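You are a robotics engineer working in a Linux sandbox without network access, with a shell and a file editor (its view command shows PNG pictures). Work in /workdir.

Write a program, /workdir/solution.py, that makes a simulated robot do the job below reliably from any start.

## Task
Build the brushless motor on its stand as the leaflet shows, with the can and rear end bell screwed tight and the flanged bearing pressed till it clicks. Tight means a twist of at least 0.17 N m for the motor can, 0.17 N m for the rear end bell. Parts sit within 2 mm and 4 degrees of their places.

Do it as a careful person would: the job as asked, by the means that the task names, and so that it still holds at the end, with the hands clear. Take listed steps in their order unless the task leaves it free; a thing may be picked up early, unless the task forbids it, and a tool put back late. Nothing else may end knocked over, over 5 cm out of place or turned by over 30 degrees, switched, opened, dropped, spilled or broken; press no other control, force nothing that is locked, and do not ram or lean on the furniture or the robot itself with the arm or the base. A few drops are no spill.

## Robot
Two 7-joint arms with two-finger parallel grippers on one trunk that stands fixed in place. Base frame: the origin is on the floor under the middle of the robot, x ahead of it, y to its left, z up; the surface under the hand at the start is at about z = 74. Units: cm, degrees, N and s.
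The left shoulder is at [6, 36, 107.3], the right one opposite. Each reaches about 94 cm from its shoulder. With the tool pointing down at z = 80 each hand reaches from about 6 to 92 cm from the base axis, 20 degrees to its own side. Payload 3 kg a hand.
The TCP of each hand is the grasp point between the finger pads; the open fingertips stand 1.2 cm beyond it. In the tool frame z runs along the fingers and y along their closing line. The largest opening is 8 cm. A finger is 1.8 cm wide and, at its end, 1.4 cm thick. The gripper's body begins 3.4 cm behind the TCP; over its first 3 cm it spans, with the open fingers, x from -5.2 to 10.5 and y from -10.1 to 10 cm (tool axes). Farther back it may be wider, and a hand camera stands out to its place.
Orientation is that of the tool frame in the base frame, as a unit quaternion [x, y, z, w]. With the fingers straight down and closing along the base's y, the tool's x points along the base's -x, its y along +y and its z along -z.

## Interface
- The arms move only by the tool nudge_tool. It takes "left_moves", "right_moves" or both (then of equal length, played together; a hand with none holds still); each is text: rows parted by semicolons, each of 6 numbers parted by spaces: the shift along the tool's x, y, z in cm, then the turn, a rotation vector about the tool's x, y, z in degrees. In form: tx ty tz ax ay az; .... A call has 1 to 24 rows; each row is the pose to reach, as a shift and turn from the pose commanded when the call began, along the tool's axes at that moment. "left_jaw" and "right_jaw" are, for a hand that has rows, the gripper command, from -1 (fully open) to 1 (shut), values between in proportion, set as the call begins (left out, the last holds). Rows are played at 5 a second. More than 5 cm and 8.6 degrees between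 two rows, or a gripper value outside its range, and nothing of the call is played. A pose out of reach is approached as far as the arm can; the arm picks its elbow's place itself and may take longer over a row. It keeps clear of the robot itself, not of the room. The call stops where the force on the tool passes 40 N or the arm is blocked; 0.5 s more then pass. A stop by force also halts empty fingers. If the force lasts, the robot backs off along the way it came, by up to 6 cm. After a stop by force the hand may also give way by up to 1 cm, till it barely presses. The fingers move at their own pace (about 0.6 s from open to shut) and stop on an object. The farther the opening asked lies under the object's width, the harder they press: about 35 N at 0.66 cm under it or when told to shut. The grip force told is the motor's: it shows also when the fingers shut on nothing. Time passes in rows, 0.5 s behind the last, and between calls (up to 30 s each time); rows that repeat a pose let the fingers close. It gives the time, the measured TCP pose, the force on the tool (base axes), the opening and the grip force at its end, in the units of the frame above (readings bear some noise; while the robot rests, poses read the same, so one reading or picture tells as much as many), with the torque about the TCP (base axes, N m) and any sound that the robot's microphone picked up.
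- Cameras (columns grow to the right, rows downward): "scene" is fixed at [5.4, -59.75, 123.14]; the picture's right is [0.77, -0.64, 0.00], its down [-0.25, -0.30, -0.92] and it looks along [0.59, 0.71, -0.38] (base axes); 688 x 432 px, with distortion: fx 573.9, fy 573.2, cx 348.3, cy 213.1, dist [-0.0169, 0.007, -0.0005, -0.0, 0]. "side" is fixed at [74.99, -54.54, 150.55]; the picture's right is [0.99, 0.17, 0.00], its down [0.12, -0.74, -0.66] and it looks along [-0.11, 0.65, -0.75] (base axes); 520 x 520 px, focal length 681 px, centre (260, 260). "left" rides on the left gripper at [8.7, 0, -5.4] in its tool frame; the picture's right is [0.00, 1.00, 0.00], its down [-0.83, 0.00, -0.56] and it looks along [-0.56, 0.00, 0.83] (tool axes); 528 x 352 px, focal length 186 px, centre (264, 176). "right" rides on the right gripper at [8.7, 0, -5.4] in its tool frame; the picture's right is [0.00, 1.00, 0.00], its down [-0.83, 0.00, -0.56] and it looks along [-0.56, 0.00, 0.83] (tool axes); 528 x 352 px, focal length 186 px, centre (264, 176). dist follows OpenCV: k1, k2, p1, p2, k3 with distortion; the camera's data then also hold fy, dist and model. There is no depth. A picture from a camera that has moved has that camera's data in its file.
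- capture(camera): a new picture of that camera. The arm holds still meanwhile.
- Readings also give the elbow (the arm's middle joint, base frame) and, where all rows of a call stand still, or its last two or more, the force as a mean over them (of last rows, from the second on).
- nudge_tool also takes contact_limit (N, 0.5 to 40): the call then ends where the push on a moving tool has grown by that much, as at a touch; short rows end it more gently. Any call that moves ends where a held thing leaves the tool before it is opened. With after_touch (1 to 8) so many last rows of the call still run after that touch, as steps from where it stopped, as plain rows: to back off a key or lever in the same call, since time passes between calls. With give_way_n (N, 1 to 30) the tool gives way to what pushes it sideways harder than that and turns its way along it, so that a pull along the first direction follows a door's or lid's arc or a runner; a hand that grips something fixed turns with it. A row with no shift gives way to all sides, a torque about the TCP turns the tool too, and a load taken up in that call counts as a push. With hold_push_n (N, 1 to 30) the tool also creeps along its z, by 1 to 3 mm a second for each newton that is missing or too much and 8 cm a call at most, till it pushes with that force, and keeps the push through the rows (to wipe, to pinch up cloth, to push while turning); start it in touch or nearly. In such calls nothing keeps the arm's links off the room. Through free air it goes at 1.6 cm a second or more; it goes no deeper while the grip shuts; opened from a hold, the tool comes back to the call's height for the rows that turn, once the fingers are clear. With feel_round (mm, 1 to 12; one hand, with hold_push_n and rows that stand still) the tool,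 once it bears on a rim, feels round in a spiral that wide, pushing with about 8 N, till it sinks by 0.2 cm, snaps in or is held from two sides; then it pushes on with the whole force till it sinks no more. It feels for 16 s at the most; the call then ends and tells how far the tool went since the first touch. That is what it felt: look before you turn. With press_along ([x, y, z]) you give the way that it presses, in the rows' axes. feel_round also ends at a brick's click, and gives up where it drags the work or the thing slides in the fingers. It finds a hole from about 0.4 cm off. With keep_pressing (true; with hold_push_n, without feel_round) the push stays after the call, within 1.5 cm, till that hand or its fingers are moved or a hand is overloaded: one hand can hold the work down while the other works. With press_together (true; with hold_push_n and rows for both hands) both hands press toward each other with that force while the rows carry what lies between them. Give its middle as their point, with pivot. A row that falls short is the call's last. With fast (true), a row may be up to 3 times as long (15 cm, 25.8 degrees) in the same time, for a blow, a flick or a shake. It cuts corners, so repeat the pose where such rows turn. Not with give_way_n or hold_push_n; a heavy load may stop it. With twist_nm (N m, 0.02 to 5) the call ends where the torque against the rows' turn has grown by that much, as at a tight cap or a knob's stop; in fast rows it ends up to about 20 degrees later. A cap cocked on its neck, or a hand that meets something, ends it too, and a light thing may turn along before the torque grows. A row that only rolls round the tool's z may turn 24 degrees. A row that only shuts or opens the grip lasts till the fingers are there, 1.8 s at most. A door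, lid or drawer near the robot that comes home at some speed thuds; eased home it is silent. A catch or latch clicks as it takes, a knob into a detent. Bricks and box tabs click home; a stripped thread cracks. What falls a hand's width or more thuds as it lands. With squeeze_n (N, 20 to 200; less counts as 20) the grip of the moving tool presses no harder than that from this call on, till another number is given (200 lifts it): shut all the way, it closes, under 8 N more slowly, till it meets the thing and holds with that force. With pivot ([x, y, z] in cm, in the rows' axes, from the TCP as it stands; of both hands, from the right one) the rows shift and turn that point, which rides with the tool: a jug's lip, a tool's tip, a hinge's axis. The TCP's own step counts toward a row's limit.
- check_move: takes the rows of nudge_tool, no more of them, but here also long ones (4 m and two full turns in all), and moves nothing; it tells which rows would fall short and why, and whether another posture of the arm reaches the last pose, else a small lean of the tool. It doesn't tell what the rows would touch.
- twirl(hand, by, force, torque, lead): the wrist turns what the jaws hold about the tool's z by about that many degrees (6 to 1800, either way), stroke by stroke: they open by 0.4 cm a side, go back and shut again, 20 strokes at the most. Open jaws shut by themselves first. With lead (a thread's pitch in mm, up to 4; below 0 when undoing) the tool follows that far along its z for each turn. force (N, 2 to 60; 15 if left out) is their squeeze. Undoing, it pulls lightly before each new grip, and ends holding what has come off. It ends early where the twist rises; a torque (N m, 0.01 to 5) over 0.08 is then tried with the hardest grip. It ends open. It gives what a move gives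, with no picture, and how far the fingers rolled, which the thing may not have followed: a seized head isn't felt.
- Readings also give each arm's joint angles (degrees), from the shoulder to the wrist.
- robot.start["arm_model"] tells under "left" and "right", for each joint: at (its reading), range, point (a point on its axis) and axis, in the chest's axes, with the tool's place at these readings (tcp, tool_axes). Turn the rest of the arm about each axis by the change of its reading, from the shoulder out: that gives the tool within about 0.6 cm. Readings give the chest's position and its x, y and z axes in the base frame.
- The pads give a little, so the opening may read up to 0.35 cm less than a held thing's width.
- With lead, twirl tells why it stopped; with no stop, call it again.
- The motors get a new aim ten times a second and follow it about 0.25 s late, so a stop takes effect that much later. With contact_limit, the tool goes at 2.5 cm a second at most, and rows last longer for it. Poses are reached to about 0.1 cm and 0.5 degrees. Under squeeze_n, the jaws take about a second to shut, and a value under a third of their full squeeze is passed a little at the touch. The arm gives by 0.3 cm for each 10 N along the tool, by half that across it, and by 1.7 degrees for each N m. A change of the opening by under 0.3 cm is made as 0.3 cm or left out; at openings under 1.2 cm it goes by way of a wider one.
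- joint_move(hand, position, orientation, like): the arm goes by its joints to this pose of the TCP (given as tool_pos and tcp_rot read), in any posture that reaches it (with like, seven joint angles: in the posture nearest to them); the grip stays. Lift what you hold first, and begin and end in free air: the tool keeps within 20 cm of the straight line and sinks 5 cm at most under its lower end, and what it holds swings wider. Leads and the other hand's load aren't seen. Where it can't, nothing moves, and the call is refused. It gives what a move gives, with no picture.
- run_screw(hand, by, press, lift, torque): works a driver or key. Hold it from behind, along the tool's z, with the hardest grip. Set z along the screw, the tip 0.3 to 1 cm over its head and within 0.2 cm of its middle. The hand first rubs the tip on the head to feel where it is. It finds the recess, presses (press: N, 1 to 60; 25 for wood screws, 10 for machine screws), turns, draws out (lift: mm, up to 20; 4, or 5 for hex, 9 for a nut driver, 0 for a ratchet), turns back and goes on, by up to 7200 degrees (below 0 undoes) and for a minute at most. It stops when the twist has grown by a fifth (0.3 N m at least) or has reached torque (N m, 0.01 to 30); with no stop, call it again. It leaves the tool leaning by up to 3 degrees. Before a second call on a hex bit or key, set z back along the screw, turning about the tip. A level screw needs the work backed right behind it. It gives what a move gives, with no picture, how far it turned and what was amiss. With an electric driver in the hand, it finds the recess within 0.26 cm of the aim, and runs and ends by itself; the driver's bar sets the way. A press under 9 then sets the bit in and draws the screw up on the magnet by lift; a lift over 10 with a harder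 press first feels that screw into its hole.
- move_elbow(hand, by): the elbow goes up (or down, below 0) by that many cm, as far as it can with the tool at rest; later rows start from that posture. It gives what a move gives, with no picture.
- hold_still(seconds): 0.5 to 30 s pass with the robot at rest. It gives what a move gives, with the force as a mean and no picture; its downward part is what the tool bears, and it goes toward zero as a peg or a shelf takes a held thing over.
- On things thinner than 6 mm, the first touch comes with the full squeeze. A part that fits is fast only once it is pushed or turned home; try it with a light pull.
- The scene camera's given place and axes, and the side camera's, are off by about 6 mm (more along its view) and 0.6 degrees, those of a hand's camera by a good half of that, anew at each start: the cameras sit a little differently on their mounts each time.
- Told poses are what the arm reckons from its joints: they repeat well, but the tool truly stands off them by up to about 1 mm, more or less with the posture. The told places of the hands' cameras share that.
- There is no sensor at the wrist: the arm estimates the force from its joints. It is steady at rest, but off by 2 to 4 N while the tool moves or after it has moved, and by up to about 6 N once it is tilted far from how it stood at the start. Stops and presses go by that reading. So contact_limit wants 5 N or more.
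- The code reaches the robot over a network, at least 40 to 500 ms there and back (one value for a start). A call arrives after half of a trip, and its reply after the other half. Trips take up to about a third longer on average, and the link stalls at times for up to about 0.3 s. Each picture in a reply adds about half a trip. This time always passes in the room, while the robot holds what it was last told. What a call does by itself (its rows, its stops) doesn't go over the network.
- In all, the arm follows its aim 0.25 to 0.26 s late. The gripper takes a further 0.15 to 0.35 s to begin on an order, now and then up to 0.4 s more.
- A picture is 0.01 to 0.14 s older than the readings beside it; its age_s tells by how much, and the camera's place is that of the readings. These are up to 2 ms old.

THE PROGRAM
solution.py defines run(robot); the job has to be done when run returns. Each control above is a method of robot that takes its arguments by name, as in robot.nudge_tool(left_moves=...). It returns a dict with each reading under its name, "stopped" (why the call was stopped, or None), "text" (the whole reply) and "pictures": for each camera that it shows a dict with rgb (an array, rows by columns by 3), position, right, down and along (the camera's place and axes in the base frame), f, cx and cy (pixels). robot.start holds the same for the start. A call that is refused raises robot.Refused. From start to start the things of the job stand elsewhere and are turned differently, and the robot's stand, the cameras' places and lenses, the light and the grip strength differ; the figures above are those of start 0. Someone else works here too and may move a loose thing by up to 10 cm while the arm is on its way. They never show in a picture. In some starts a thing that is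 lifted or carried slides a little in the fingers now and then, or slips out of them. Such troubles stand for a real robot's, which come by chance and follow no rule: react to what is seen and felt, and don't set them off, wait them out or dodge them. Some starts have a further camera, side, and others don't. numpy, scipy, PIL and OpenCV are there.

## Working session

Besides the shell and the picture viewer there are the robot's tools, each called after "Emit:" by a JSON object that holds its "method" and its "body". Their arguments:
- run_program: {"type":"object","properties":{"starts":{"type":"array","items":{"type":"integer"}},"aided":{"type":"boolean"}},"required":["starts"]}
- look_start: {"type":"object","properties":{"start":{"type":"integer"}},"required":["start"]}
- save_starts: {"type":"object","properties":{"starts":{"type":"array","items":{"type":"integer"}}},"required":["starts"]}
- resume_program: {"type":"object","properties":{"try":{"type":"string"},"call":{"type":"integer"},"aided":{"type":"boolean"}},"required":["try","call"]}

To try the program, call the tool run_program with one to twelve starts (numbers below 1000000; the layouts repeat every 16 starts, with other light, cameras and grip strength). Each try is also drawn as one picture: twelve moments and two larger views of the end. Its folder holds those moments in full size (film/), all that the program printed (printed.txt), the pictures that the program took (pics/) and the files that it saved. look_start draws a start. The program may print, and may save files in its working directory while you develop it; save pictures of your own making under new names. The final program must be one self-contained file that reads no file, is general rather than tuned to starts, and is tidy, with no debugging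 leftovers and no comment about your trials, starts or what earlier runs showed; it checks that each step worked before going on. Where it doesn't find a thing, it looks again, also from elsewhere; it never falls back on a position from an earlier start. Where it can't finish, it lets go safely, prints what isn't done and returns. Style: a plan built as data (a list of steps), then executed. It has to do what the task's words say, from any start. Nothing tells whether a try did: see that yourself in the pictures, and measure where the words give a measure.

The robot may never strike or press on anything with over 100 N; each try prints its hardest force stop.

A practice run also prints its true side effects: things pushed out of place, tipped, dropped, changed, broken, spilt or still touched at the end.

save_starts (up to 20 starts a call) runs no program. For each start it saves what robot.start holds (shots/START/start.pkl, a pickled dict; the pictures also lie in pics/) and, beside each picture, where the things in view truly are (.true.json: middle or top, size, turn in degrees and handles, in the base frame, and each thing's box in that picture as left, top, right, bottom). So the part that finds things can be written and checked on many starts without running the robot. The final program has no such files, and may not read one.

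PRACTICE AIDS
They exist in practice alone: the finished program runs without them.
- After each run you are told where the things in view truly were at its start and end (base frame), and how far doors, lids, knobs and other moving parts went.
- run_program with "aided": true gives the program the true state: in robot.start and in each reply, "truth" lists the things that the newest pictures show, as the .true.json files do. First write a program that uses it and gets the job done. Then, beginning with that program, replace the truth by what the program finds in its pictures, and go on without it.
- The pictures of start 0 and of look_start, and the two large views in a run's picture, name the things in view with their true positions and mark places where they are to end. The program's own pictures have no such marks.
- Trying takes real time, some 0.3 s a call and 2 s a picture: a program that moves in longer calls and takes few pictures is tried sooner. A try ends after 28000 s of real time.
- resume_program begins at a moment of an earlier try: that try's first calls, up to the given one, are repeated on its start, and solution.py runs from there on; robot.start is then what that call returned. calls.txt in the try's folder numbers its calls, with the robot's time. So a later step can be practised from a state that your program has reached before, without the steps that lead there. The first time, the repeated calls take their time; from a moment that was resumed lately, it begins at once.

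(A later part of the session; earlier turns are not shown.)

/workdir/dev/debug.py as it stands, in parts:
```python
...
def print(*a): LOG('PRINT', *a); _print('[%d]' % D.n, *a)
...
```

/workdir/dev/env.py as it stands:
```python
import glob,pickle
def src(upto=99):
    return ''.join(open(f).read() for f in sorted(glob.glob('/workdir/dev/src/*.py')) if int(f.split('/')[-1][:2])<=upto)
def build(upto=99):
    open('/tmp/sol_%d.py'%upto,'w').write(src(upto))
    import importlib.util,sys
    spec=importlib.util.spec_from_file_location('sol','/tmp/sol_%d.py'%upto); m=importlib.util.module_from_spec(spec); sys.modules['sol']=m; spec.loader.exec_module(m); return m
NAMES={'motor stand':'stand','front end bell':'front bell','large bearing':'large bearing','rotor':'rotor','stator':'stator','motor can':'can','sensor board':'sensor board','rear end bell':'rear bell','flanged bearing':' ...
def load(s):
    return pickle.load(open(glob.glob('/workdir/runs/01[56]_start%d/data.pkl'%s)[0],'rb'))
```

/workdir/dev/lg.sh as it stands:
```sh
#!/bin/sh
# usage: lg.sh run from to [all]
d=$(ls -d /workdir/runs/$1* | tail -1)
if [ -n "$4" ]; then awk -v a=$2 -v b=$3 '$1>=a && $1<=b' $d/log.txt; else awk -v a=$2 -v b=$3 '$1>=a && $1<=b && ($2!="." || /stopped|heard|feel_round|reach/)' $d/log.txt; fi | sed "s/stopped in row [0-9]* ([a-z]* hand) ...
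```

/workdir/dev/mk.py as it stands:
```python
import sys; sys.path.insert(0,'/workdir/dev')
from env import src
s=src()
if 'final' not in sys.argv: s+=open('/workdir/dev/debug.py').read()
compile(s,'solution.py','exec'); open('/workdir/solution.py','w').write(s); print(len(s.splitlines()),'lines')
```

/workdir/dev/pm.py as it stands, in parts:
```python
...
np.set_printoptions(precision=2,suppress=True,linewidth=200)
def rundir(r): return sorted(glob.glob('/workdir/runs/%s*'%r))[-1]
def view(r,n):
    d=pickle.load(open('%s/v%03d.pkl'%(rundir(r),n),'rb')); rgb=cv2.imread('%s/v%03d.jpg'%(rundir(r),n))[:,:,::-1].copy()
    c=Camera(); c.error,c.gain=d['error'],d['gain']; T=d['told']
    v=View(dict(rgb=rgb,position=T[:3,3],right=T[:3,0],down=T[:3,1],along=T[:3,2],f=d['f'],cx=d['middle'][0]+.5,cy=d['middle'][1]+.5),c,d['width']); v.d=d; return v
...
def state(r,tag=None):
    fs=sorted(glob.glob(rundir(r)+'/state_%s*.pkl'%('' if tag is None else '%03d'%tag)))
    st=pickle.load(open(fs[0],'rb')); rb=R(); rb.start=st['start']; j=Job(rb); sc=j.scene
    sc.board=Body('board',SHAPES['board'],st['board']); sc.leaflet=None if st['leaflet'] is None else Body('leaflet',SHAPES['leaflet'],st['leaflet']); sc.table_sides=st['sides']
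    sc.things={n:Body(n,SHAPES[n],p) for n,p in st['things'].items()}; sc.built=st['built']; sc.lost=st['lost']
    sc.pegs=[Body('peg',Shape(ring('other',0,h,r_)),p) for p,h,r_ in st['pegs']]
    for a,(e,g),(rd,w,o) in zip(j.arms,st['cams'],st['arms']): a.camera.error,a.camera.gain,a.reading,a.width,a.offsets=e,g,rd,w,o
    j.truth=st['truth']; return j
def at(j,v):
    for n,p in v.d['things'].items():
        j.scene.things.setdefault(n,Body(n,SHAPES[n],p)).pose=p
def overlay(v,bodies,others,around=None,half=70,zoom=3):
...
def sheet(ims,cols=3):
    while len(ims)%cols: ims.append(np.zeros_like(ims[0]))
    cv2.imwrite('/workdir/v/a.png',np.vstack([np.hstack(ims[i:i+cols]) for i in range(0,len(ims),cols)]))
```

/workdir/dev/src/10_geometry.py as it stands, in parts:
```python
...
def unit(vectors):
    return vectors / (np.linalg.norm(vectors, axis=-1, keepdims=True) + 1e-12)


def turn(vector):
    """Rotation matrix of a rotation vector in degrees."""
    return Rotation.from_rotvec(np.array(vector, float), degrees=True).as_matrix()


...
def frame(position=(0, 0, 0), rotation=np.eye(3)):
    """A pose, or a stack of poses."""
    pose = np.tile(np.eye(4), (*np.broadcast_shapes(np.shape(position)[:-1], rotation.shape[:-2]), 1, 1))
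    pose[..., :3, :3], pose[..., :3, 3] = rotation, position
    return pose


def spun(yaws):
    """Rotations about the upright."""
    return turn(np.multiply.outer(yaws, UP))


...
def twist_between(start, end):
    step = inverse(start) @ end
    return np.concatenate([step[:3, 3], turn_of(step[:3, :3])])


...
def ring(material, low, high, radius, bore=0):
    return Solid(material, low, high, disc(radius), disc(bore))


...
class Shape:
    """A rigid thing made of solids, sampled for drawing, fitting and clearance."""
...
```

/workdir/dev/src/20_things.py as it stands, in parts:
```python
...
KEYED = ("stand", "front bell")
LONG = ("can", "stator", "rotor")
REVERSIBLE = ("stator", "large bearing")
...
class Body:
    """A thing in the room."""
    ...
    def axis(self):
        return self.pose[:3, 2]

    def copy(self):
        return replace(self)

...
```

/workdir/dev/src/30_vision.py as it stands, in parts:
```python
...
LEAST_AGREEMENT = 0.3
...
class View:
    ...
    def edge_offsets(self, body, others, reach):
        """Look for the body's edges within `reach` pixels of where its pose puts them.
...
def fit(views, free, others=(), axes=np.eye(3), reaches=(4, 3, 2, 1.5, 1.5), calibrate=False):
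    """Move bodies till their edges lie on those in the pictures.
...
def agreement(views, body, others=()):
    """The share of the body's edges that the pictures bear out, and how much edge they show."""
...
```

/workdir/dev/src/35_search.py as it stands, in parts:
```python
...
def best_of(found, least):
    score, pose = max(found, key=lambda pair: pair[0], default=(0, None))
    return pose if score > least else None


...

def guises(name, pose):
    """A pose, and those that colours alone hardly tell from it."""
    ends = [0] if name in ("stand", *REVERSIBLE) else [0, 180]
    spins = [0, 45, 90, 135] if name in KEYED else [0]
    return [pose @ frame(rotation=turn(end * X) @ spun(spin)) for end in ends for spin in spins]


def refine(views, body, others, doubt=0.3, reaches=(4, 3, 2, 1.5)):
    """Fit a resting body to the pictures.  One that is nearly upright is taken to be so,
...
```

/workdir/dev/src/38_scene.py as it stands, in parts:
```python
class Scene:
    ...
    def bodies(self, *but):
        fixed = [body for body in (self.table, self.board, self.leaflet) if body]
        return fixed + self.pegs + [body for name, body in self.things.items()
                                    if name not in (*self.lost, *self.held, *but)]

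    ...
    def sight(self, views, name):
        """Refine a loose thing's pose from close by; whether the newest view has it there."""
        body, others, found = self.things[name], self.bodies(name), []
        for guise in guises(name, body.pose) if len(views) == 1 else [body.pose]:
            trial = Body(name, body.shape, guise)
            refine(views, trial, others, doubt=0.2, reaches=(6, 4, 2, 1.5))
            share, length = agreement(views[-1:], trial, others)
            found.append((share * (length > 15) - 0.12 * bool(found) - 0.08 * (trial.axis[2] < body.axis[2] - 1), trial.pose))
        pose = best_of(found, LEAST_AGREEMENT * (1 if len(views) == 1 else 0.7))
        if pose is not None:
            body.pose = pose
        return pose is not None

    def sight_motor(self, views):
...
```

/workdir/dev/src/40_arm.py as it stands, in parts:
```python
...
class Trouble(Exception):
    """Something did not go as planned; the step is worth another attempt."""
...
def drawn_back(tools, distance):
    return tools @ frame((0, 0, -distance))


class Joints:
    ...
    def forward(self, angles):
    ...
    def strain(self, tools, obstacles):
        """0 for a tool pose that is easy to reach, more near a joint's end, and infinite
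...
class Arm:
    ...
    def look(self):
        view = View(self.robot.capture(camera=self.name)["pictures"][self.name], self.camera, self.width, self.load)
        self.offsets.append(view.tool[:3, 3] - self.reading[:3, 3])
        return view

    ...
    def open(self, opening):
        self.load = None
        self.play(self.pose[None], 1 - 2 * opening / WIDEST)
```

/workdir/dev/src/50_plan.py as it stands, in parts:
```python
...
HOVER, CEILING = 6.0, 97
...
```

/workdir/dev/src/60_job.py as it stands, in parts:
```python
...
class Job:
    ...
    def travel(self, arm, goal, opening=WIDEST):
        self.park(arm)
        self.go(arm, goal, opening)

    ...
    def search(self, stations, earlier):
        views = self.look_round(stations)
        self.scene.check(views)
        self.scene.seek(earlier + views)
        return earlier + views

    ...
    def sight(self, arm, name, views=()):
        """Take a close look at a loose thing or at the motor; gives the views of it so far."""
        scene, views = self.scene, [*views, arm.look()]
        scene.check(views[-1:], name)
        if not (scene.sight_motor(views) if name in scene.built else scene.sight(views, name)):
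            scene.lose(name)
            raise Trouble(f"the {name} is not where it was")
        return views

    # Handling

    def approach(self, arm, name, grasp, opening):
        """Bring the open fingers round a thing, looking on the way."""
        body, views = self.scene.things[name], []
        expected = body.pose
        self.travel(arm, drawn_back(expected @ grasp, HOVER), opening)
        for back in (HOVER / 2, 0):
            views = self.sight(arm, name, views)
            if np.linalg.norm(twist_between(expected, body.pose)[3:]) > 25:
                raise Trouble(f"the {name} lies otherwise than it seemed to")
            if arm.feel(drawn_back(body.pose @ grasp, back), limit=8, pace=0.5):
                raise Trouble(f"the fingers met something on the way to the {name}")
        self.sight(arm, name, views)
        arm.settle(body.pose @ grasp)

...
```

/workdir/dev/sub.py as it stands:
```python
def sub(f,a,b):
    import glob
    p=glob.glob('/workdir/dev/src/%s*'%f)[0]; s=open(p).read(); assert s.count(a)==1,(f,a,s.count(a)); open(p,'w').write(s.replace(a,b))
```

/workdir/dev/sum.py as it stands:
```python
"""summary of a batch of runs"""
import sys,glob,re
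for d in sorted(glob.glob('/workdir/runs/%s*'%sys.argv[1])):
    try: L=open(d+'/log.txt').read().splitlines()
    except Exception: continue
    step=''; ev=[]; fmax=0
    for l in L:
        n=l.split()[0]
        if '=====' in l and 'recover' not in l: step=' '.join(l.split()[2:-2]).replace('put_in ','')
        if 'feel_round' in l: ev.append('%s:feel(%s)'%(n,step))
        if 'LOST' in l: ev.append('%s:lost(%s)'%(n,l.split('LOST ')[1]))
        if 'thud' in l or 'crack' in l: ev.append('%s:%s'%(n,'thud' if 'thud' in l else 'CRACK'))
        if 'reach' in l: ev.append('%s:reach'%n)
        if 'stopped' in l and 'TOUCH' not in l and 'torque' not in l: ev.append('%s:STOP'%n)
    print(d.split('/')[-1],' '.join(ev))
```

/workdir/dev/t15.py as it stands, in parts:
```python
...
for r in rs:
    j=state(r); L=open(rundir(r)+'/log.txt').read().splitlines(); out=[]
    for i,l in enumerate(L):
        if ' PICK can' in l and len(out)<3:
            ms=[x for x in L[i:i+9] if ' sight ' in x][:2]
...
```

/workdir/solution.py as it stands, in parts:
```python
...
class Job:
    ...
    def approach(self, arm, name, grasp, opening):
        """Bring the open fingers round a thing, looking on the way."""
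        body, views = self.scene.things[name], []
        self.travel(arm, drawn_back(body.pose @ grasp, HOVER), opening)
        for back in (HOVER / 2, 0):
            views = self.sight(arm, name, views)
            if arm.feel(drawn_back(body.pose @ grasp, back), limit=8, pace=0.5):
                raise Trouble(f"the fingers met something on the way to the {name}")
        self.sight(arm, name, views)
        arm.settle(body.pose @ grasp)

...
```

View /workdir/v/a.png

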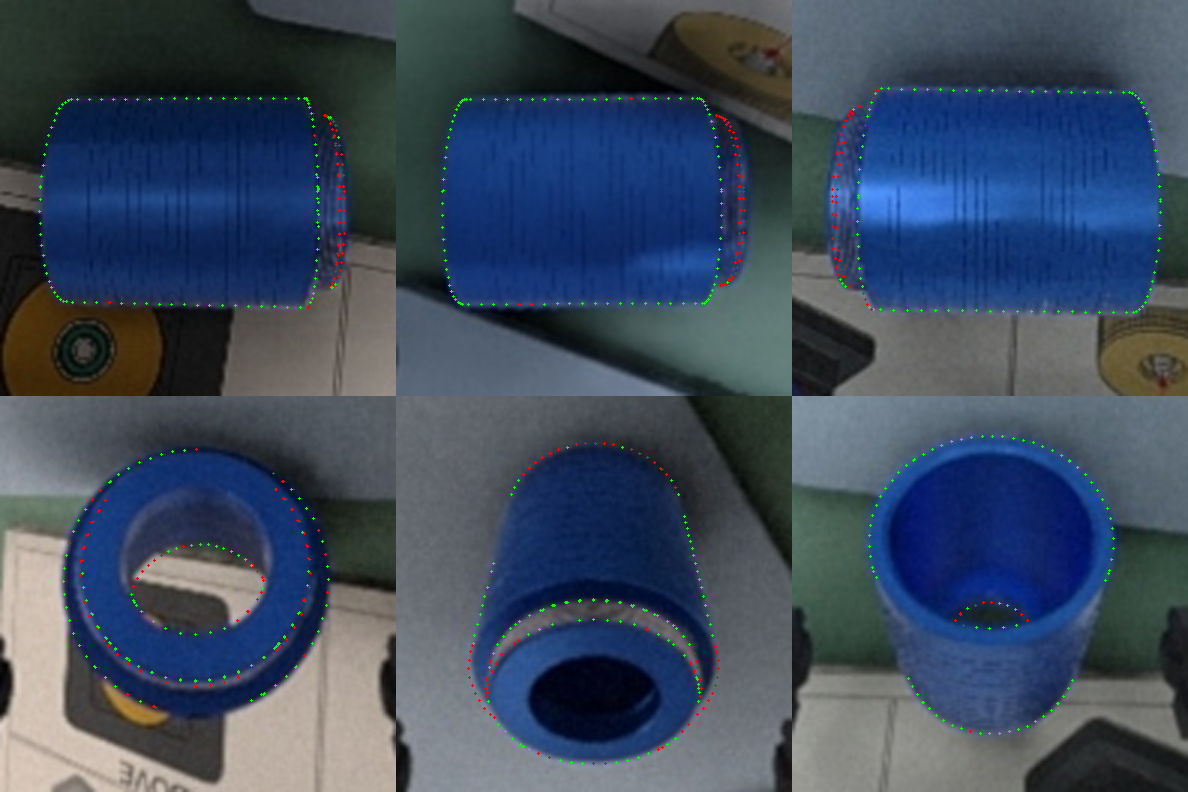

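```bash
cd /workdir/dev; grep -h -A12 "PICK can.*pitch 90" ../runs/028_start{0,5,10}/log.txt | grep -h squeeze | sed -E 's/.* w ([0-9.]+) .*/\1/'; cat > t16.py <<'E'
from pm import *
import re
rs=[os.path.basename(d) for p in ('024','028') for d in sorted(glob.glob('/workdir/runs/%s*'%p))]
V=[]
for r in rs:
    j=state(r); L=open(rundir(r)+'/log.txt').read().splitlines(); k=0
    for i,l in enumerate(L):
        if ' PICK can' in l and k<3:
            k+=1
            ms=[x for x in L[i:i+9] if ' sight ' in x][:2]
            if len(ms)<2: continue
            vs=[view(r,int(m.split()[0])) for m in ms]; at(j,vs[1]); p=j.scene.things['can'].pose
            if r=='028_start0': p=guises('can',p)[1]
            V.append((vs,p,[j.scene.table,j.scene.board]))
def shape(q):
    low,sh,top,rb,t0,t1,rt,rh,R=q
    return Shape(ring("blue",low,sh,R,2.15),ring("blue",sh-0.05,sh,2.2,rb-0.03),ring("steel",t0,t1,rt,rb),ring("blue",sh,top,rb,rh))
def ev(q,update=False):
    s=shape(q); tot=[]
    for i,(vs,p,O) in enumerate(V):
        b=Body('can',s,p); fit(vs,[([b],[.3]*3+[5]*3)],O,reaches=(4,2,1.5) if update else (2,))
        f=t=0
        for v in vs:
            _,_,off,ln,cl=v.edge_offsets(b,O,2); f+=(ln*np.sqrt(cl)*np.exp(-(off/0.8)**2)).sum(); t+=ln.sum()
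        tot.append(f/t)
        if update: V[i]=(vs,b.pose,O)
    return np.mean(tot)
q=np.array([-3.2,2.5,3.2,2.0,2.55,3.1,2.05,1.3,2.5]); print(len(V),ev([-3.15,2.55,3.15,2.03,2.6,3.05,2.08,1.3,2.5],True))
for step in (0.06,0.04,0.025):
    best=ev(q,True); best=ev(q)
    for k in (1,2,3,4,5,6,7):
        for d in (step,-step):
            p=q.copy(); p[k]+=d
            if p[6]<=p[3] or p[4]<p[1] or p[5]>p[2]: continue
            e=ev(p)
            if e>best: best,q=e,p; break
    print(q,best,flush=True)
E
time python t16.py
```

```text
6.36
6.27
6.27
31 0.5250723149798461
[-3.2   2.44  3.26  2.    2.55  3.04  2.05  1.3   2.5 ] 0.582671966302029
[-3.2   2.48  3.26  2.    2.55  3.04  2.05  1.3   2.5 ] 0.5847278607810413
[-3.2   2.46  3.26  2.    2.52  3.04  2.05  1.32  2.5 ] 0.5887370823228218
real	0m56.015s
user	0m56.011s
sys	0m0.085s
```

```bash
cd /workdir/dev; python - <<'E'
s=open('t16.py').read().split("q=np.array")[0]
exec(s)
for q in ([-3.15,2.55,3.15,2.03,2.6,3.05,2.08,1.3,2.5],[-3.2,2.46,3.26,2.0,2.52,3.04,2.05,1.32,2.5],[-3.15,2.39,3.15,1.96,2.44,2.95,2.01,1.29,2.45],[-3.15,2.39,3.15,1.98,2.44,2.95,2.03,1.29,2.47]):
    ev(q,True); e=ev(q,True)
    d=[(p[:3,3]-vs[1].d['truth']['can']['centre'])@unit(p[:3,3]-vs[1].eye) for vs,p,O in V]
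    print(q,'%.3f depth err %.2f±%.2f'%(e,np.mean(d),np.std(d)))
E
```

```text
[-3.15, 2.55, 3.15, 2.03, 2.6, 3.05, 2.08, 1.3, 2.5] 0.526 depth err 0.14±0.11
[-3.2, 2.46, 3.26, 2.0, 2.52, 3.04, 2.05, 1.32, 2.5] 0.587 depth err 0.12±0.10
[-3.15, 2.39, 3.15, 1.96, 2.44, 2.95, 2.01, 1.29, 2.45] 0.600 depth err -0.12±0.09
[-3.15, 2.39, 3.15, 1.98, 2.44, 2.95, 2.03, 1.29, 2.47] 0.597 depth err -0.04±0.09
```

```bash
cd /workdir/dev; python - <<'E'
from sub import sub
sub('20','''        ring("blue", -3.15, 2.55, 2.5, 2.15),
        ring("blue", 2.5, 2.55, 2.2, 2.0),
        ring("steel", 2.6, 3.05, 2.08, 2.03),
        ring("blue", 2.55, 3.15, 2.03, 1.3)),''','''        ring("blue", -3.15, 2.39, 2.47, 2.15),
        ring("blue", 2.34, 2.39, 2.2, 1.95),
        ring("steel", 2.44, 2.95, 2.03, 1.98),
        ring("blue", 2.39, 3.15, 1.98, 1.29)),''')
E
cat > t15.py <<'E'
from pm import *
import re
rs=[os.path.basename(d) for p in ('023','024','025','028') for d in sorted(glob.glob('/workdir/runs/%s*'%p))]
for r in rs:
    j=state(r); L=open(rundir(r)+'/log.txt').read().splitlines(); out=[]
    for i,l in enumerate(L):
        if ' PICK can' in l and len(out)<3:
            ms=[x for x in L[i:i+9] if ' sight ' in x][:2]
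            if not ms: continue
            vs=[view(r,int(m.split()[0])) for m in ms]; at(j,vs[0]); b=j.scene.things['can']; O=j.scene.bodies('can'); s=''
            for k in (1,2):
                res=[]
                for g in guises('can',b.pose)[::-1 if r=='028_start0' else 1]:
                    t=Body('can',b.shape,g); refine(vs[:k],t,O,doubt=0.2,reaches=(6,4,2,1.5)); sh,ln=agreement(vs[:k],t,O)
                    res.append((sh,ln))
                s+=' %3.0f(%4.0f)'%(100*(res[0][0]-res[1][0]),((res[0][0]-.4)*res[0][1]-(res[1][0]-.4)*res[1][1])/k)
            out.append(('U' if b.axis[2]>.9 else 'L')+s)
    print(r[:11].ljust(11),' | '.join(out),flush=True)
E
python t15.py
```

```text
023_start1  L  18(  35)  18(  32) | L   8(  26)  12(  25) | L   4(  22)  14(  29)
024_start3  L   8(  33)  19(  42) | U  16(  45)  22(  55)
024_start4  L  32(  62)  29(  56) | L  16(  26)  21(  31) | U  11(  33)  19(  47)
024_start6  L  32(  79)  26(  62) | L  -1(  17)  14(  32) | U   6(  35)  11(  41)
024_start7  L   4(  21)  16(  30) | U   6(  26)  40(  62)
025_start0  L  34(  48)  33(  44) | L   4(  17)  13(  28)
025_start11 L  44(  80)  41(  78)
025_start12 L   6(  27)  24(  42) | U  31(  51)  39(  70)
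025_start2  
025_start5  L  30(  42)  29(  41) | L  18(  36)  21(  36) | U  39(  58)  39(  59)
028_start0  L  30(  43)  28(  40) | L  21(  14)  30(  36) | L  11(  -1)  11(   4)
028_start10 L  31(  44)  31(  43) | L  39(  68)  33(  54) | U  35(  51)  26(  51)
028_start12 L   6(  31)  22(  44) | U  52(  71)  45(  80)
028_start13 L   3(  19)  13(  29) | U -13(   2)   3(  23)
028_start14 L   6(  24)  17(  34) | U  10(  36)  19(  47)
028_start15 L   6(  21)  10(  21) | U  10(  25)  15(  33)
028_start2  L  31(  18)  24(  15)
028_start5  L  25(  35)  32(  44) | L  35(  60)  28(  47) | U  36(  56)  39(  66)
028_start8  
028_start9  L  38(  22)  26(  15) | L  14(  24)  10(  19) | U  14(  26)  43(  65)
```

```bash
cd /workdir/dev; python - <<'E'
from sub import sub
sub('38','''        for guise in guises(name, body.pose) if len(views) == 1 else [body.pose]:
            trial = Body(name, body.shape, guise)
            refine(views, trial, others, doubt=0.2, reaches=(6, 4, 2, 1.5))
            share, length = agreement(views[-1:], trial, others)
            found.append((share * (length > 15) - 0.12 * bool(found) - 0.08 * (trial.axis[2] < body.axis[2] - 1), trial.pose))
        pose = best_of(found, LEAST_AGREEMENT * (1 if len(views) == 1 else 0.7))
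        if pose is not None:
            body.pose = pose
        return pose is not None
''','''        for guise in guises(name, body.pose, flipped=name in LONG):
            trial = Body(name, body.shape, guise)
            refine(views, trial, others, doubt=0.2, reaches=(6, 4, 2, 1.5))
            share, length = agreement(views[-1:], trial, others)
            if share > LEAST_AGREEMENT * (1 if len(views) == 1 else 0.7) and length > 15:
                handicap = 0.07 * (guise is not body.pose) + 0.12 * (trial.axis[2] < body.axis[2] - 1)
                found.append((agreement(views, trial, others)[0] - handicap, trial.pose))
        if found:
            body.pose = best_of(found, -1)
        return bool(found)
''')
sub('35','''def guises(name, pose):
    """A pose, and those that colours alone hardly tell from it."""
    ends = [0] if name in ("stand", *REVERSIBLE) else [0, 180]
    spins = [0, 45, 90, 135] if name in KEYED else [0]
    return [pose @ frame(rotation=turn(end * X) @ spun(spin)) for end in ends for spin in spins]
''','''def guises(name, pose, flipped=True):
    """A pose, and those that colours alone hardly tell from it."""
    ends = [0, 180] if flipped and name not in ("stand", *REVERSIBLE) else [0]
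    spins = [0, 45, 90, 135] if name in KEYED else [0]
    return [pose] + [pose @ frame(rotation=turn(end * X) @ spun(spin)) for end in ends for spin in spins if end or spin]
''')
sub('60','''        expected = body.pose
        self.travel(arm, drawn_back(expected @ grasp, HOVER), opening)
        for back in (HOVER / 2, 0):
            views = self.sight(arm, name, views)
            if np.linalg.norm(twist_between(expected, body.pose)[3:]) > 25:
                raise Trouble(f"the {name} lies otherwise than it seemed to")
''','''        self.travel(arm, drawn_back(body.pose @ grasp, HOVER), opening)
        for back in (HOVER / 2, 0):
            views = self.sight(arm, name, views)
''')
sub('60','''        scene, views = self.scene, [*views, arm.look()]
''','''        scene, views, expected = self.scene, [*views, arm.look()], self.scene.things[name].pose
''')
sub('60','''            raise Trouble(f"the {name} is not where it was")
''','''            raise Trouble(f"the {name} is not where it was")
        if np.linalg.norm(twist_between(expected, scene.things[name].pose)[3:]) > 25:
            raise Trouble(f"the {name} lies otherwise than it seemed to")
''')
E
python mk.py; cat > short.py <<'E'
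E
```

```text
1868 lines
```

Emit:
{"method": "run_program", "body": {"starts": [16,18,24,19,20,22,23,17], "aided": true}}

```text
start 16: the program ran to its end; ended at 860 s after 448 calls; force stops 0; side effects: none; picture: runs/029_start16/film.png
truly, at the start (base frame, cm): motor stand middle [48.2, -5.6, 76.7], turned 50.0 degrees; front end bell middle [60.2, 5.3, 75.6], turned 7.0 degrees; large bearing middle [66.7, 21.6, 75.7], turned -88.0 degrees; rotor middle [57.5, 13.8, 79.8], turned -88.0 degrees; stator middle [67.4, 3.9, 77.2], turned -51.0 degrees; sensor board middle [67.7, -12.4, 75.9], turned -88.0 degrees; motor can middle [78.6, -16.0, 76.5], turned 14.0 degrees; rear end bell middle [74.8, 16.0, 75.4], turned 122.0 degrees; flanged bearing middle [58.2, -12.6, 75.7], turned -88.0 degrees; blue parts board middle [59.7, 4.4, 75.6], turned -88.0 degrees; motor leaflet middle [91.6, -6.0, 87.3], turned -94.0 degrees
truly, at the end (base frame, cm): motor stand middle [48.1, -5.7, 76.7], turned 49.0 degrees; front end bell middle [48.1, -5.8, 78.8], turned 47.0 degrees; large bearing middle [48.1, -5.8, 79.5], turned -97.0 degrees; rotor middle [48.1, -5.8, 81.6], turned -91.0 degrees; stator middle [48.1, -5.9, 82.0], turned -57.0 degrees; sensor board middle [48.1, -5.8, 85.5], turned -88.0 degrees; motor can middle [48.1, -5.8, 82.1], turned 165.0 degrees; rear end bell middle [48.1, -5.8, 85.5], turned 133.0 degrees; flanged bearing middle [48.1, -5.8, 86.5], turned -89.0 degrees
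[27] Trouble: the front bell is not where it was
[163] Trouble: the can did not come to rest on the board
[171] Trouble: the can did not come to rest on the board
[448] The motor is built.

start 18: the program ran to its end; ended at 758 s after 395 calls; force stops 0; side effects: none; picture: runs/029_start18/film.png
truly, at the start (base frame, cm): motor stand middle [64.1, 1.4, 76.7], turned 53.0 degrees; front end bell middle [81.5, 17.3, 75.5], turned -19.0 degrees; large bearing middle [74.6, 25.6, 75.7], turned -91.0 degrees; rotor middle [65.0, 18.2, 79.8], turned -91.0 degrees; stator middle [61.9, 28.2, 77.2], turned 15.0 degrees; sensor board middle [74.2, -8.4, 75.9], turned -91.0 degrees; motor can middle [88.0, -3.5, 76.5], turned 132.0 degrees; rear end bell middle [56.7, 13.7, 75.7], turned -177.0 degrees; flanged bearing middle [64.7, -8.3, 75.7], turned -91.0 degrees; blue parts board middle [66.9, 8.7, 75.6], turned -91.0 degrees
truly, at the end (base frame, cm): motor stand middle [64.1, 1.3, 76.7], turned 53.0 degrees; front end bell middle [64.1, 1.3, 78.8], turned -130.0 degrees; large bearing middle [64.1, 1.3, 79.5], turned -96.0 degrees; rotor middle [64.1, 1.3, 81.6], turned -96.0 degrees; stator middle [64.0, 1.3, 82.0], turned 14.0 degrees; sensor board middle [64.0, 1.3, 85.5], turned -91.0 degrees; motor can middle [64.1, 1.3, 82.1], turned -33.0 degrees; rear end bell middle [64.1, 1.3, 85.5], turned 179.0 degrees; flanged bearing middle [64.1, 1.3, 86.5], turned -79.0 degrees
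[220] Trouble: the sensor board does not sit right
[395] The motor is built.

start 24: the program ran to its end; ended at 716 s after 362 calls; force stops 0; side effects: none; picture: runs/029_start24/film.png
truly, at the start (base frame, cm): motor stand middle [55.4, -4.2, 76.7], turned 45.0 degrees; front end bell middle [80.6, 8.0, 75.3], turned -154.0 degrees; large bearing middle [71.4, 16.2, 75.7], turned -80.0 degrees; rotor middle [63.3, 7.2, 79.8], turned -80.0 degrees; stator middle [57.9, 15.7, 77.2], turned -107.0 degrees; sensor board middle [77.2, -17.3, 75.9], turned -80.0 degrees; motor can middle [70.7, 4.8, 77.3], turned 142.0 degrees; rear end bell middle [57.0, -15.1, 75.7], turned -66.0 degrees; flanged bearing middle [67.8, -18.9, 75.7], turned -80.0 degrees; blue parts board middle [66.9, -1.9, 75.6], turned -80.0 degrees
truly, at the end (base frame, cm): motor stand middle [55.5, -4.1, 76.7], turned 44.0 degrees; front end bell middle [55.5, -4.1, 78.8], turned -139.0 degrees; large bearing middle [55.5, -4.1, 79.5], turned -79.0 degrees; rotor middle [55.5, -4.1, 81.6], turned -86.0 degrees; stator middle [55.5, -4.1, 82.0], turned -112.0 degrees; sensor board middle [55.5, -4.1, 85.5], turned -78.0 degrees; motor can middle [55.5, -4.1, 82.1], turned 90.0 degrees; rear end bell middle [55.5, -4.1, 85.5], turned -68.0 degrees; flanged bearing middle [55.5, -4.1, 86.5], turned -79.0 degrees
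[362] The motor is built.

start 19: the program ran to its end; ended at 776 s after 337 calls; force stops 0; side effects: none; picture: runs/029_start19/film.png
truly, at the start (base frame, cm): motor stand middle [59.5, -8.0, 76.7], turned 56.0 degrees; front end bell middle [59.0, 2.5, 75.6], turned 9.0 degrees; large bearing middle [77.6, 27.1, 75.7], turned -89.0 degrees; rotor middle [68.2, 19.5, 79.8], turned -89.0 degrees; stator middle [65.8, 30.3, 77.2], turned 140.0 degrees; sensor board middle [78.0, -6.9, 75.9], turned -89.0 degrees; motor can middle [60.9, 13.5, 77.3], turned 135.0 degrees; rear end bell middle [85.2, -9.2, 75.4], turned 0.0 degrees; flanged bearing middle [68.5, -7.0, 75.7], turned -89.0 degrees; blue parts board middle [70.3, 10.0, 75.6], turned -89.0 degrees
truly, at the end (base frame, cm): motor stand middle [59.6, -7.9, 76.7], turned 49.0 degrees; front end bell middle [59.6, -7.9, 78.8], turned 47.0 degrees; large bearing middle [59.6, -7.9, 79.5], turned -101.0 degrees; rotor middle [59.6, -7.9, 81.6], turned -99.0 degrees; stator middle [59.7, -7.8, 82.0], turned 131.0 degrees; sensor board middle [59.7, -7.9, 85.5], turned -95.0 degrees; motor can middle [59.6, -7.9, 82.1], turned -130.0 degrees; rear end bell middle [59.6, -7.9, 85.5], turned -54.0 degrees; flanged bearing middle [59.6, -7.9, 86.5], turned -90.0 degrees
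[337] The motor is built.

start 20: the program ran to its end; ended at 732 s after 381 calls; force stops 0; side effects: none; picture: runs/029_start20/film.png
truly, at the start (base frame, cm): motor stand middle [50.2, -9.0, 76.7], turned -77.0 degrees; front end bell middle [73.9, 18.1, 75.6], turned -136.0 degrees; large bearing middle [67.7, 25.2, 75.7], turned -91.0 degrees; rotor middle [58.1, 17.8, 79.8], turned -91.0 degrees; stator middle [49.9, 27.0, 77.2], turned 117.0 degrees; sensor board middle [67.3, -8.8, 75.9], turned -91.0 degrees; motor can middle [76.3, 23.5, 76.9], turned -78.0 degrees; rear end bell middle [75.3, 6.7, 75.4], turned -116.0 degrees; flanged bearing middle [57.8, -8.7, 75.7], turned -91.0 degrees; blue parts board middle [60.0, 8.3, 75.6], turned -91.0 degrees
truly, at the end (base frame, cm): motor stand middle [50.3, -9.1, 76.7], turned -78.0 degrees; front end bell middle [50.3, -9.1, 78.8], turned -80.0 degrees; large bearing middle [50.2, -9.1, 79.5], turned -92.0 degrees; rotor middle [50.2, -9.1, 81.6], turned -90.0 degrees; stator middle [50.2, -9.1, 82.0], turned 120.0 degrees; motor can middle [50.3, -9.1, 82.1], turned -1.0 degrees; rear end bell middle [50.3, -9.1, 85.5], turned -100.0 degrees; flanged bearing middle [50.3, -9.1, 86.5], turned -90.0 degrees
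[381] The motor is built.

start 22: the program ran to its end; ended at 947 s after 494 calls; force stops 0; side effects: none; picture: runs/029_start22/film.png
truly, at the start (base frame, cm): motor stand middle [66.6, -1.3, 76.7], turned 11.0 degrees; front end bell middle [57.0, -7.5, 75.6], turned -176.0 degrees; large bearing middle [74.0, 14.8, 75.7], turned -90.0 degrees; rotor middle [64.4, 7.4, 79.8], turned -90.0 degrees; stator middle [82.7, -7.8, 76.0], turned 89.0 degrees; sensor board middle [73.7, -19.2, 75.9], turned -90.0 degrees; motor can middle [56.8, 4.9, 77.3], turned -83.0 degrees; rear end bell middle [60.7, 15.7, 75.7], turned -35.0 degrees; flanged bearing middle [64.2, -19.1, 75.7], turned -90.0 degrees; blue parts board middle [66.3, -2.1, 75.6], turned -90.0 degrees
truly, at the end (base frame, cm): motor stand middle [66.7, -1.4, 76.7], turned 11.0 degrees; front end bell middle [66.6, -1.4, 78.8], turned -171.0 degrees; large bearing middle [66.6, -1.3, 79.5], turned -92.0 degrees; rotor middle [66.6, -1.3, 81.6], turned -96.0 degrees; stator middle [66.6, -1.4, 82.0], turned 18.0 degrees; sensor board middle [66.6, -1.3, 85.5], turned -95.0 degrees; motor can middle [66.6, -1.4, 82.1], turned 134.0 degrees; rear end bell middle [66.6, -1.4, 85.5], turned -43.0 degrees; flanged bearing middle [66.6, -1.4, 86.5], turned -91.0 degrees
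[494] The motor is built.

start 23: the program ran to its end; ended at 896 s after 467 calls; force stops 0; side effects: none; picture: runs/029_start23/film.png
truly, at the start (base frame, cm): motor stand middle [80.2, -6.2, 76.7], turned -140.0 degrees; front end bell middle [60.6, -3.7, 75.6], turned 180.0 degrees; large bearing middle [76.2, 15.2, 75.7], turned -90.0 degrees; rotor middle [66.7, 7.7, 79.8], turned -90.0 degrees; stator middle [84.1, 14.8, 76.9], turned 100.0 degrees; sensor board middle [76.2, -18.8, 75.9], turned -90.0 degrees; motor can middle [58.3, 6.9, 77.3], turned -16.0 degrees; rear end bell middle [67.6, -2.3, 75.7], turned 174.0 degrees; flanged bearing middle [66.7, -18.8, 75.7], turned -90.0 degrees; blue parts board middle [68.7, -1.8, 75.6], turned -90.0 degrees
truly, at the end (base frame, cm): motor stand middle [76.6, -8.5, 76.7], turned -141.0 degrees; front end bell middle [76.6, -8.5, 78.8], turned -143.0 degrees; large bearing middle [76.6, -8.6, 79.5], turned -61.0 degrees; rotor middle [76.7, -8.6, 81.6], turned -154.0 degrees; stator middle [76.7, -8.6, 82.0], turned 102.0 degrees; sensor board middle [76.7, -8.6, 85.5], turned -96.0 degrees; motor can middle [76.6, -8.5, 82.1], turned -166.0 degrees; rear end bell middle [76.6, -8.5, 85.5], turned -164.0 degrees; flanged bearing middle [76.6, -8.5, 86.5], turned -85.0 degrees
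[88] Trouble: the large bearing does not sit right
[102] Trouble: the fingers did not close on the large bearing
[114] Trouble: the fingers did not close on the large bearing
[127] Trouble: the rotor slipped out of the fingers
[341] Trouble: the rear bell slipped out of the fingers
[467] The motor is built.

start 17: the program ran to its end; ended at 759 s after 422 calls; force stops 0; side effects: none; picture: runs/029_start17/film.png
truly, at the start (base frame, cm): motor stand middle [58.1, 0.6, 76.7], turned 95.0 degrees; front end bell middle [48.9, 14.2, 75.6], turned 177.0 degrees; large bearing middle [54.9, 10.7, 75.7], turned -89.0 degrees; rotor middle [45.5, 3.1, 79.8], turned -89.0 degrees; stator middle [39.0, -12.7, 77.2], turned 52.0 degrees; sensor board middle [55.5, -23.3, 75.9], turned -89.0 degrees; motor can middle [60.3, -15.4, 77.3], turned -1.0 degrees; rear end bell middle [38.7, -21.3, 75.7], turned -127.0 degrees; flanged bearing middle [46.0, -23.4, 75.7], turned -89.0 degrees; motor leaflet middle [79.5, -11.4, 87.3], turned -91.0 degrees; blue parts board middle [47.7, -6.4, 75.6], turned -89.0 degrees
truly, at the end (base frame, cm): motor stand middle [58.2, 0.6, 76.7], turned 95.0 degrees; front end bell middle [58.2, 0.6, 78.8], turned 92.0 degrees; large bearing middle [58.2, 0.6, 79.5], turned -88.0 degrees; rotor middle [58.2, 0.7, 81.6], turned -94.0 degrees; stator middle [58.2, 0.7, 82.0], turned 49.0 degrees; sensor board middle [58.2, 0.7, 85.5], turned -90.0 degrees; motor can middle [58.2, 0.6, 82.1], turned 116.0 degrees; rear end bell middle [58.2, 0.6, 85.5], turned -120.0 degrees; flanged bearing middle [58.2, 0.6, 86.5], turned -85.0 degrees
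[72] Trouble: the rotor slipped out of the fingers
[422] The motor is built.
```

```bash
cd /workdir/dev; python sum.py 029; W=140 sh lg.sh 029_start16 155 178 all | grep -v "rows 2 {}" | grep -v =====;  W=140 sh lg.sh 029_start23 76 118 | grep -v =====
```

```text
029_start16 27:lost(front bell) 210:lost(stand)
029_start17 72:STOP 72:lost(rotor) 172:feel(can) 172:STOP
029_start18 
029_start19 
029_start20 48:feel(front bell) 48:STOP 158:lost(stand)
029_start22 112:lost(flanged bearing)
029_start23 66:feel(front bell) 66:STOP 127:STOP 127:lost(rotor) 341:STOP 341:lost(rear bell)
029_start24 52:feel(front bell) 52:STOP
156 . l rows 1 {squeeze_n: 35, left_jaw: 1} [69.7, 1.7, 77.4] f [-2.4, -0.2, 0.6] mz 0.19 w 4.91  
157 . l rows 4 {} [69.69, 1.69, 79.39] f [-0.3, -1.2, -0.6] mz 0.06 w 4.91  
158 . l rows 18 {} [65.46, 13.15, 81.59] f [-1.2, -0.1, 0.0] mz -0.03 w 4.91  
159 load can est [65.34 13.22 80.52] tilt 0.8 ERR [-0.16 0.12 0.12] tt 1 hold [-0.94 -0.02 0.53] [0.72/107]
160 . l rows 3 {} [65.54, 13.3, 80.0] f [-0.2, 0.2, 0.0] mz 0.04 w 4.91  the left forearm leant on something, up to 5 N
163 . l rows 7 {cl: 6} [65.78, 13.17, 79.19] f [-1.8, 1.2, 2.8] mz 0.25 w 4.91  the left forearm leant on something, up to 28 N
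163 PRINT Trouble: the can did not come to rest on the board
164 . l rows 6 {} [65.51, 13.14, 84.38] f [-1.0, 0.3, 0.6] mz -0.14 w 4.91  the left forearm leant on something, up to 27 N
166 . l rows 5 {} [65.52, 13.15, 81.46] f [0.3, -0.4, 0.6] mz 0.1 w 4.91  
167 load can est [65.38 13.23 80.38] tilt 0.2 ERR [-0.12 0.13 0.08] tt 0 hold [-0.94 -0.05 0.53] [0.71/111]
168 . l rows 3 {} [65.49, 13.27, 79.99] f [-0.7, -0.8, 1.7] mz 0.16 w 4.91  the left forearm leant on something, up to 4 N
171 . l rows 7 {cl: 6} [65.89, 13.15, 79.25] f [-0.4, -0.5, 0.9] mz 0.03 w 4.91  the left forearm leant on something, up to 42 N
171 PRINT Trouble: the can did not come to rest on the board
172 . l rows 6 {} [65.5, 13.17, 84.32] f [-0.3, 0.1, -0.7] mz -0.2 w 4.91  the left forearm leant on something, up to 42 N
174 . l rows 19 {} [69.78, 1.59, 79.86] f [-1.0, 0.7, -1.5] mz 0.29 w 4.91  
175 load can est [69.89 0.51 79.81] tilt 89.2 ERR [-0.11 0.01 0.11] tt 90 hold [-1.02 -0.02 0.65] [0.63/96]
176 . l rows 3 {} [69.7, 1.81, 78.41] f [-1.5, 0.8, -0.7] mz 0.2 w 4.91  
178 . l rows 7 {cl: 6} [69.78, 1.68, 77.44] f [-1.8, 0.2, 0.6] mz 0.36 w 4.91  TOUCH; 
77 sight True large bearing est [76.47 15.09 75.72] tilt 0.0 ERR [ 0.27 -0.11 0.02] tt 0 [0.75/300]
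81 motor True front bell est [76.72 -8.41 78.9 ] tilt 0.0 ERR [ 0.12 -0.01 0.1 ] tt 0 [0.56/123, 0.76/214]
81 load large bearing est [76.58 -8.53 84.03] tilt 0.2 ERR [ 0.28 -0.13 0.03] tt 3 hold [0.37 0.02 1.18] [0.71/270]
83 motor True front bell est [76.69 -8.37 78.91] tilt 0.0 ERR [0.09 0.03 0.11] tt 0 [0.51/125, 0.84/200]
83 load large bearing est [76.77 -8.43 81.08] tilt 0.5 ERR [ 0.37 -0.13 -0.02] tt 3 hold [0.37 0.02 1.22] [0.75/274]
85 . l rows 5 {cl: 6} [76.6, -8.48, 81.09] f [-1.7, -0.3, 1.1] mz 0.02 w 2.09  TOUCH; 
88 motor True front bell est [76.63 -8.47 78.87] tilt 0.0 ERR [0.13 0.03 0.07] tt 0 [0.66/125, 0.74/224]
88 SEATED False large bearing est [76.73 -8.55 79.68] tilt 6.4 ERR [ 0.33 -0.15 -0.02] tt 11 [0.61/211] [76.4, -8.4, 79.7]
88 PRINT Trouble: the large bearing does not sit right
90 PICK large bearing right pitch 15 lean 9 to [76.63 -8.47 80.12] True
95 sight True large bearing est [76.52 -8.54 79.78] tilt 0.0 ERR [ 0.12 -0.14 0.08] tt 11 [0.73/269]
97 sight True large bearing est [76.55 -8.56 79.91] tilt 0.0 ERR [ 0.15 -0.16 0.21] tt 11 [0.69/327]
99 sight True large bearing est [76.55 -8.55 79.88] tilt 0.0 ERR [ 0.15 -0.15 0.18] tt 11 [0.75/369]
102 PRINT Trouble: the fingers did not close on the large bearing
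104 PICK large bearing right pitch 0 lean 0 to [76.63 -8.47 80.12] True
107 sight True large bearing est [76.7 -8.49 79.44] tilt 0.0 ERR [ 0.1 0.01 -0.06] tt 0 [0.79/246]
109 sight True large bearing est [76.77 -8.54 79.33] tilt 0.0 ERR [ 0.17 -0.04 -0.17] tt 0 [0.81/269]
111 sight True large bearing est [76.66 -8.47 79.53] tilt 0.0 ERR [0.06 0.03 0.03] tt 0 [0.78/309]
114 PRINT Trouble: the fingers did not close on the large bearing
118 motor True front bell est [76.46 -8.6 78.89] tilt 0.0 ERR [-0.04 -0.1 0.09] tt 0 [0.72/109, 0.74/268]
118 SEATED True large bearing est [76.46 -8.6 79.64] tilt 0.0 ERR [-0.04 -0.1 0.14] tt 0 [0.76/258] [76.5, -8.5, 79.5]
118 PICK rotor right pitch 0 lean 0 to [76.46 -8.6 82.19] True
```

```bash
cd /workdir/dev; grep -E "^(158|163|171) +\. " ../runs/029_start16/log.txt | sed -E 's/.* J/J/' | cut -c1-200; python - <<'E'
from pm import *
import re
j=state('029_start16',163); a=j.arms[0]
l=[x for x in open(rundir('029_start16')+'/log.txt') if x.startswith('163   .')][0]
ang=np.array(eval(re.search(r'J (\[.*?\])',l)[1]),float)
p,ax,pts=a.joints.forward(ang[None]); print(p[0,:3,3],'elbow',pts[0,3],'wrist',pts[0,5],'axis6',ax[0,5],'axis5',ax[0,4])
import inspect
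J=a.joints; tools=a.pose[None]
src=open('src/40_arm.py').read()
old=J.forward
def fw(angles):
    r=old(angles); J.last=(angles.copy(),r); return r
J.forward=fw; print(J.strain(tools,j.scene.bodies())); an,(p,ax,pts)=J.last; print(an,'elbow',pts[0,3],'wrist',pts[0,5],'axis6',ax[0,5]); print(j.scene.things['stand'].centre)
E
ls ../runs/029_start16/film
```

```text
J [65, 62, -40, 86, -19, 70, -56] 
J [63, 64, -39, 84, -18, 69, -54] the left forearm leant on something, up to 28 N
J [63, 65, -38, 83, -18, 70, -53] the left forearm leant on something, up to 42 N
[66.01 13.77 79.53] elbow [ 24.79  10.58 115.39] wrist [56.48  0.13 94.67] axis6 [0.64 0.32 0.7 ] axis5 [-0.75  0.1   0.65]
[0.]
[[ 34.56  55.71   0.    81.29 -51.56  82.09 -38.63]] elbow [ 31.32  18.59 118.29] wrist [57.86  0.31 95.83] axis6 [0.82 0.19 0.53]
[48.19 -5.42 76.69]
00_0s.png
01_26s.png
02_92s.png
03_118s.png
04_157s.png
05_198s.png
06_281s.png
07_359s.png
08_445s.png
09_553s.png
10_770s.png
11_860s.png
```

```bash
cd /workdir/dev; W=140 sh lg.sh 029_start23 70 80 all | cut -c1-120; python - <<'E'
from pm import *
r='029_start23'; j=state(r); ims=[]
for n in (73,77,83,88,95,111):
    v=view(r,n); at(j,v); b=j.scene.things['large bearing']; O=j.scene.bodies('large bearing')
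    refine([v],b,O,doubt=0.2,reaches=(4,2,1.5)) if n!=83 else fit([v],[([b],[.15,.15,.15,3,3,3])],O)
    print(n,b.centre-v.d['truth']['large bearing']['centre'],'toolx',v.tool[:3,0],v.camera.error)
    ims.append(overlay(v,[b],O,half=36,zoom=5))
sheet(ims,3)
E
```

```text
70 motor True stand est [76.49 -8.51 76.73] tilt 0.3 ERR [-0.11 -0.01 0.03] tt 0 [0.62/116]
70 SEATED True front bell est [76.49 -8.51 78.83] tilt 0.0 ERR [-0.11 -0.11 0.03] tt 0 [0.47/249] [76.6, -8.4, 78.8]
70 ===== put_in large bearing cpu 40
70 PICK large bearing left pitch 15 lean 15 to [76.49 -8.51 80.08] True
71 . r rows 23 {right_jaw: -1.0} [40.09, -39.93, 103.97] f [0.8, 2.0, 2.1] mz -0.18 w 7.99  
72 . l rows 22 {left_jaw: 0.0} [75.9, 16.5, 82.81] f [-1.6, -0.6, -0.5] mz -0.13 w 4.0  
73 sight True large bearing est [76.46 15.12 75.74] tilt 0.0 ERR [ 0.26 -0.08 0.04] tt 0 [0.78/234]
74 . l rows 6 {cl: 8} [76.11, 15.69, 80.1] f [-1.8, -0.5, 1.0] mz 0.12 w 4.0  
75 sight True large bearing est [76.46 15.11 75.74] tilt 0.0 ERR [ 0.26 -0.09 0.04] tt 0 [0.79/267]
76 . l rows 7 {cl: 8} [76.41, 14.96, 77.05] f [-2.6, 1.3, 1.0] mz -0.02 w 4.0  
77 sight True large bearing est [76.47 15.09 75.72] tilt 0.0 ERR [ 0.27 -0.11 0.02] tt 0 [0.75/300]
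78 . l rows 1 {squeeze_n: 20, left_jaw: 1} [76.42, 14.96, 77.0] f [-2.3, 0.8, 0.3] mz -0.1 w 2.1  
79 . l rows 4 {} [76.41, 14.98, 79.61] f [-0.8, 0.0, 0.3] mz -0.15 w 2.1  
80 . l rows 12 {} [76.48, -8.57, 85.25] f [-0.7, 1.2, 0.8] mz -0.2 w 2.1  
73 [ 0.23 -0.04  0.04] toolx [-0.28  0.92 -0.26] [ 0.12  0.06 -0.26  0.32  0.12 -0.  ]
77 [ 0.27 -0.07  0.04] toolx [-0.28  0.92 -0.26] [ 0.12  0.06 -0.26  0.32  0.12 -0.  ]
83 [ 0.32 -0.1   0.  ] toolx [-0.73  0.63 -0.26] [ 0.12  0.06 -0.26  0.32  0.12 -0.  ]
88 [ 0.25 -0.05  0.25] toolx [-0.73  0.63 -0.26] [ 0.12  0.06 -0.26  0.32  0.12 -0.  ]
95 [ 0.   -0.08 -0.2 ] toolx [ 0.86 -0.5   0.15] [-0.21  0.36 -0.57 -0.12 -0.19  0.44]
111 [ 0.18 -0.08 -0.08] toolx [-0.84  0.54 -0.01] [-0.21  0.36 -0.57 -0.12 -0.19  0.44]
```

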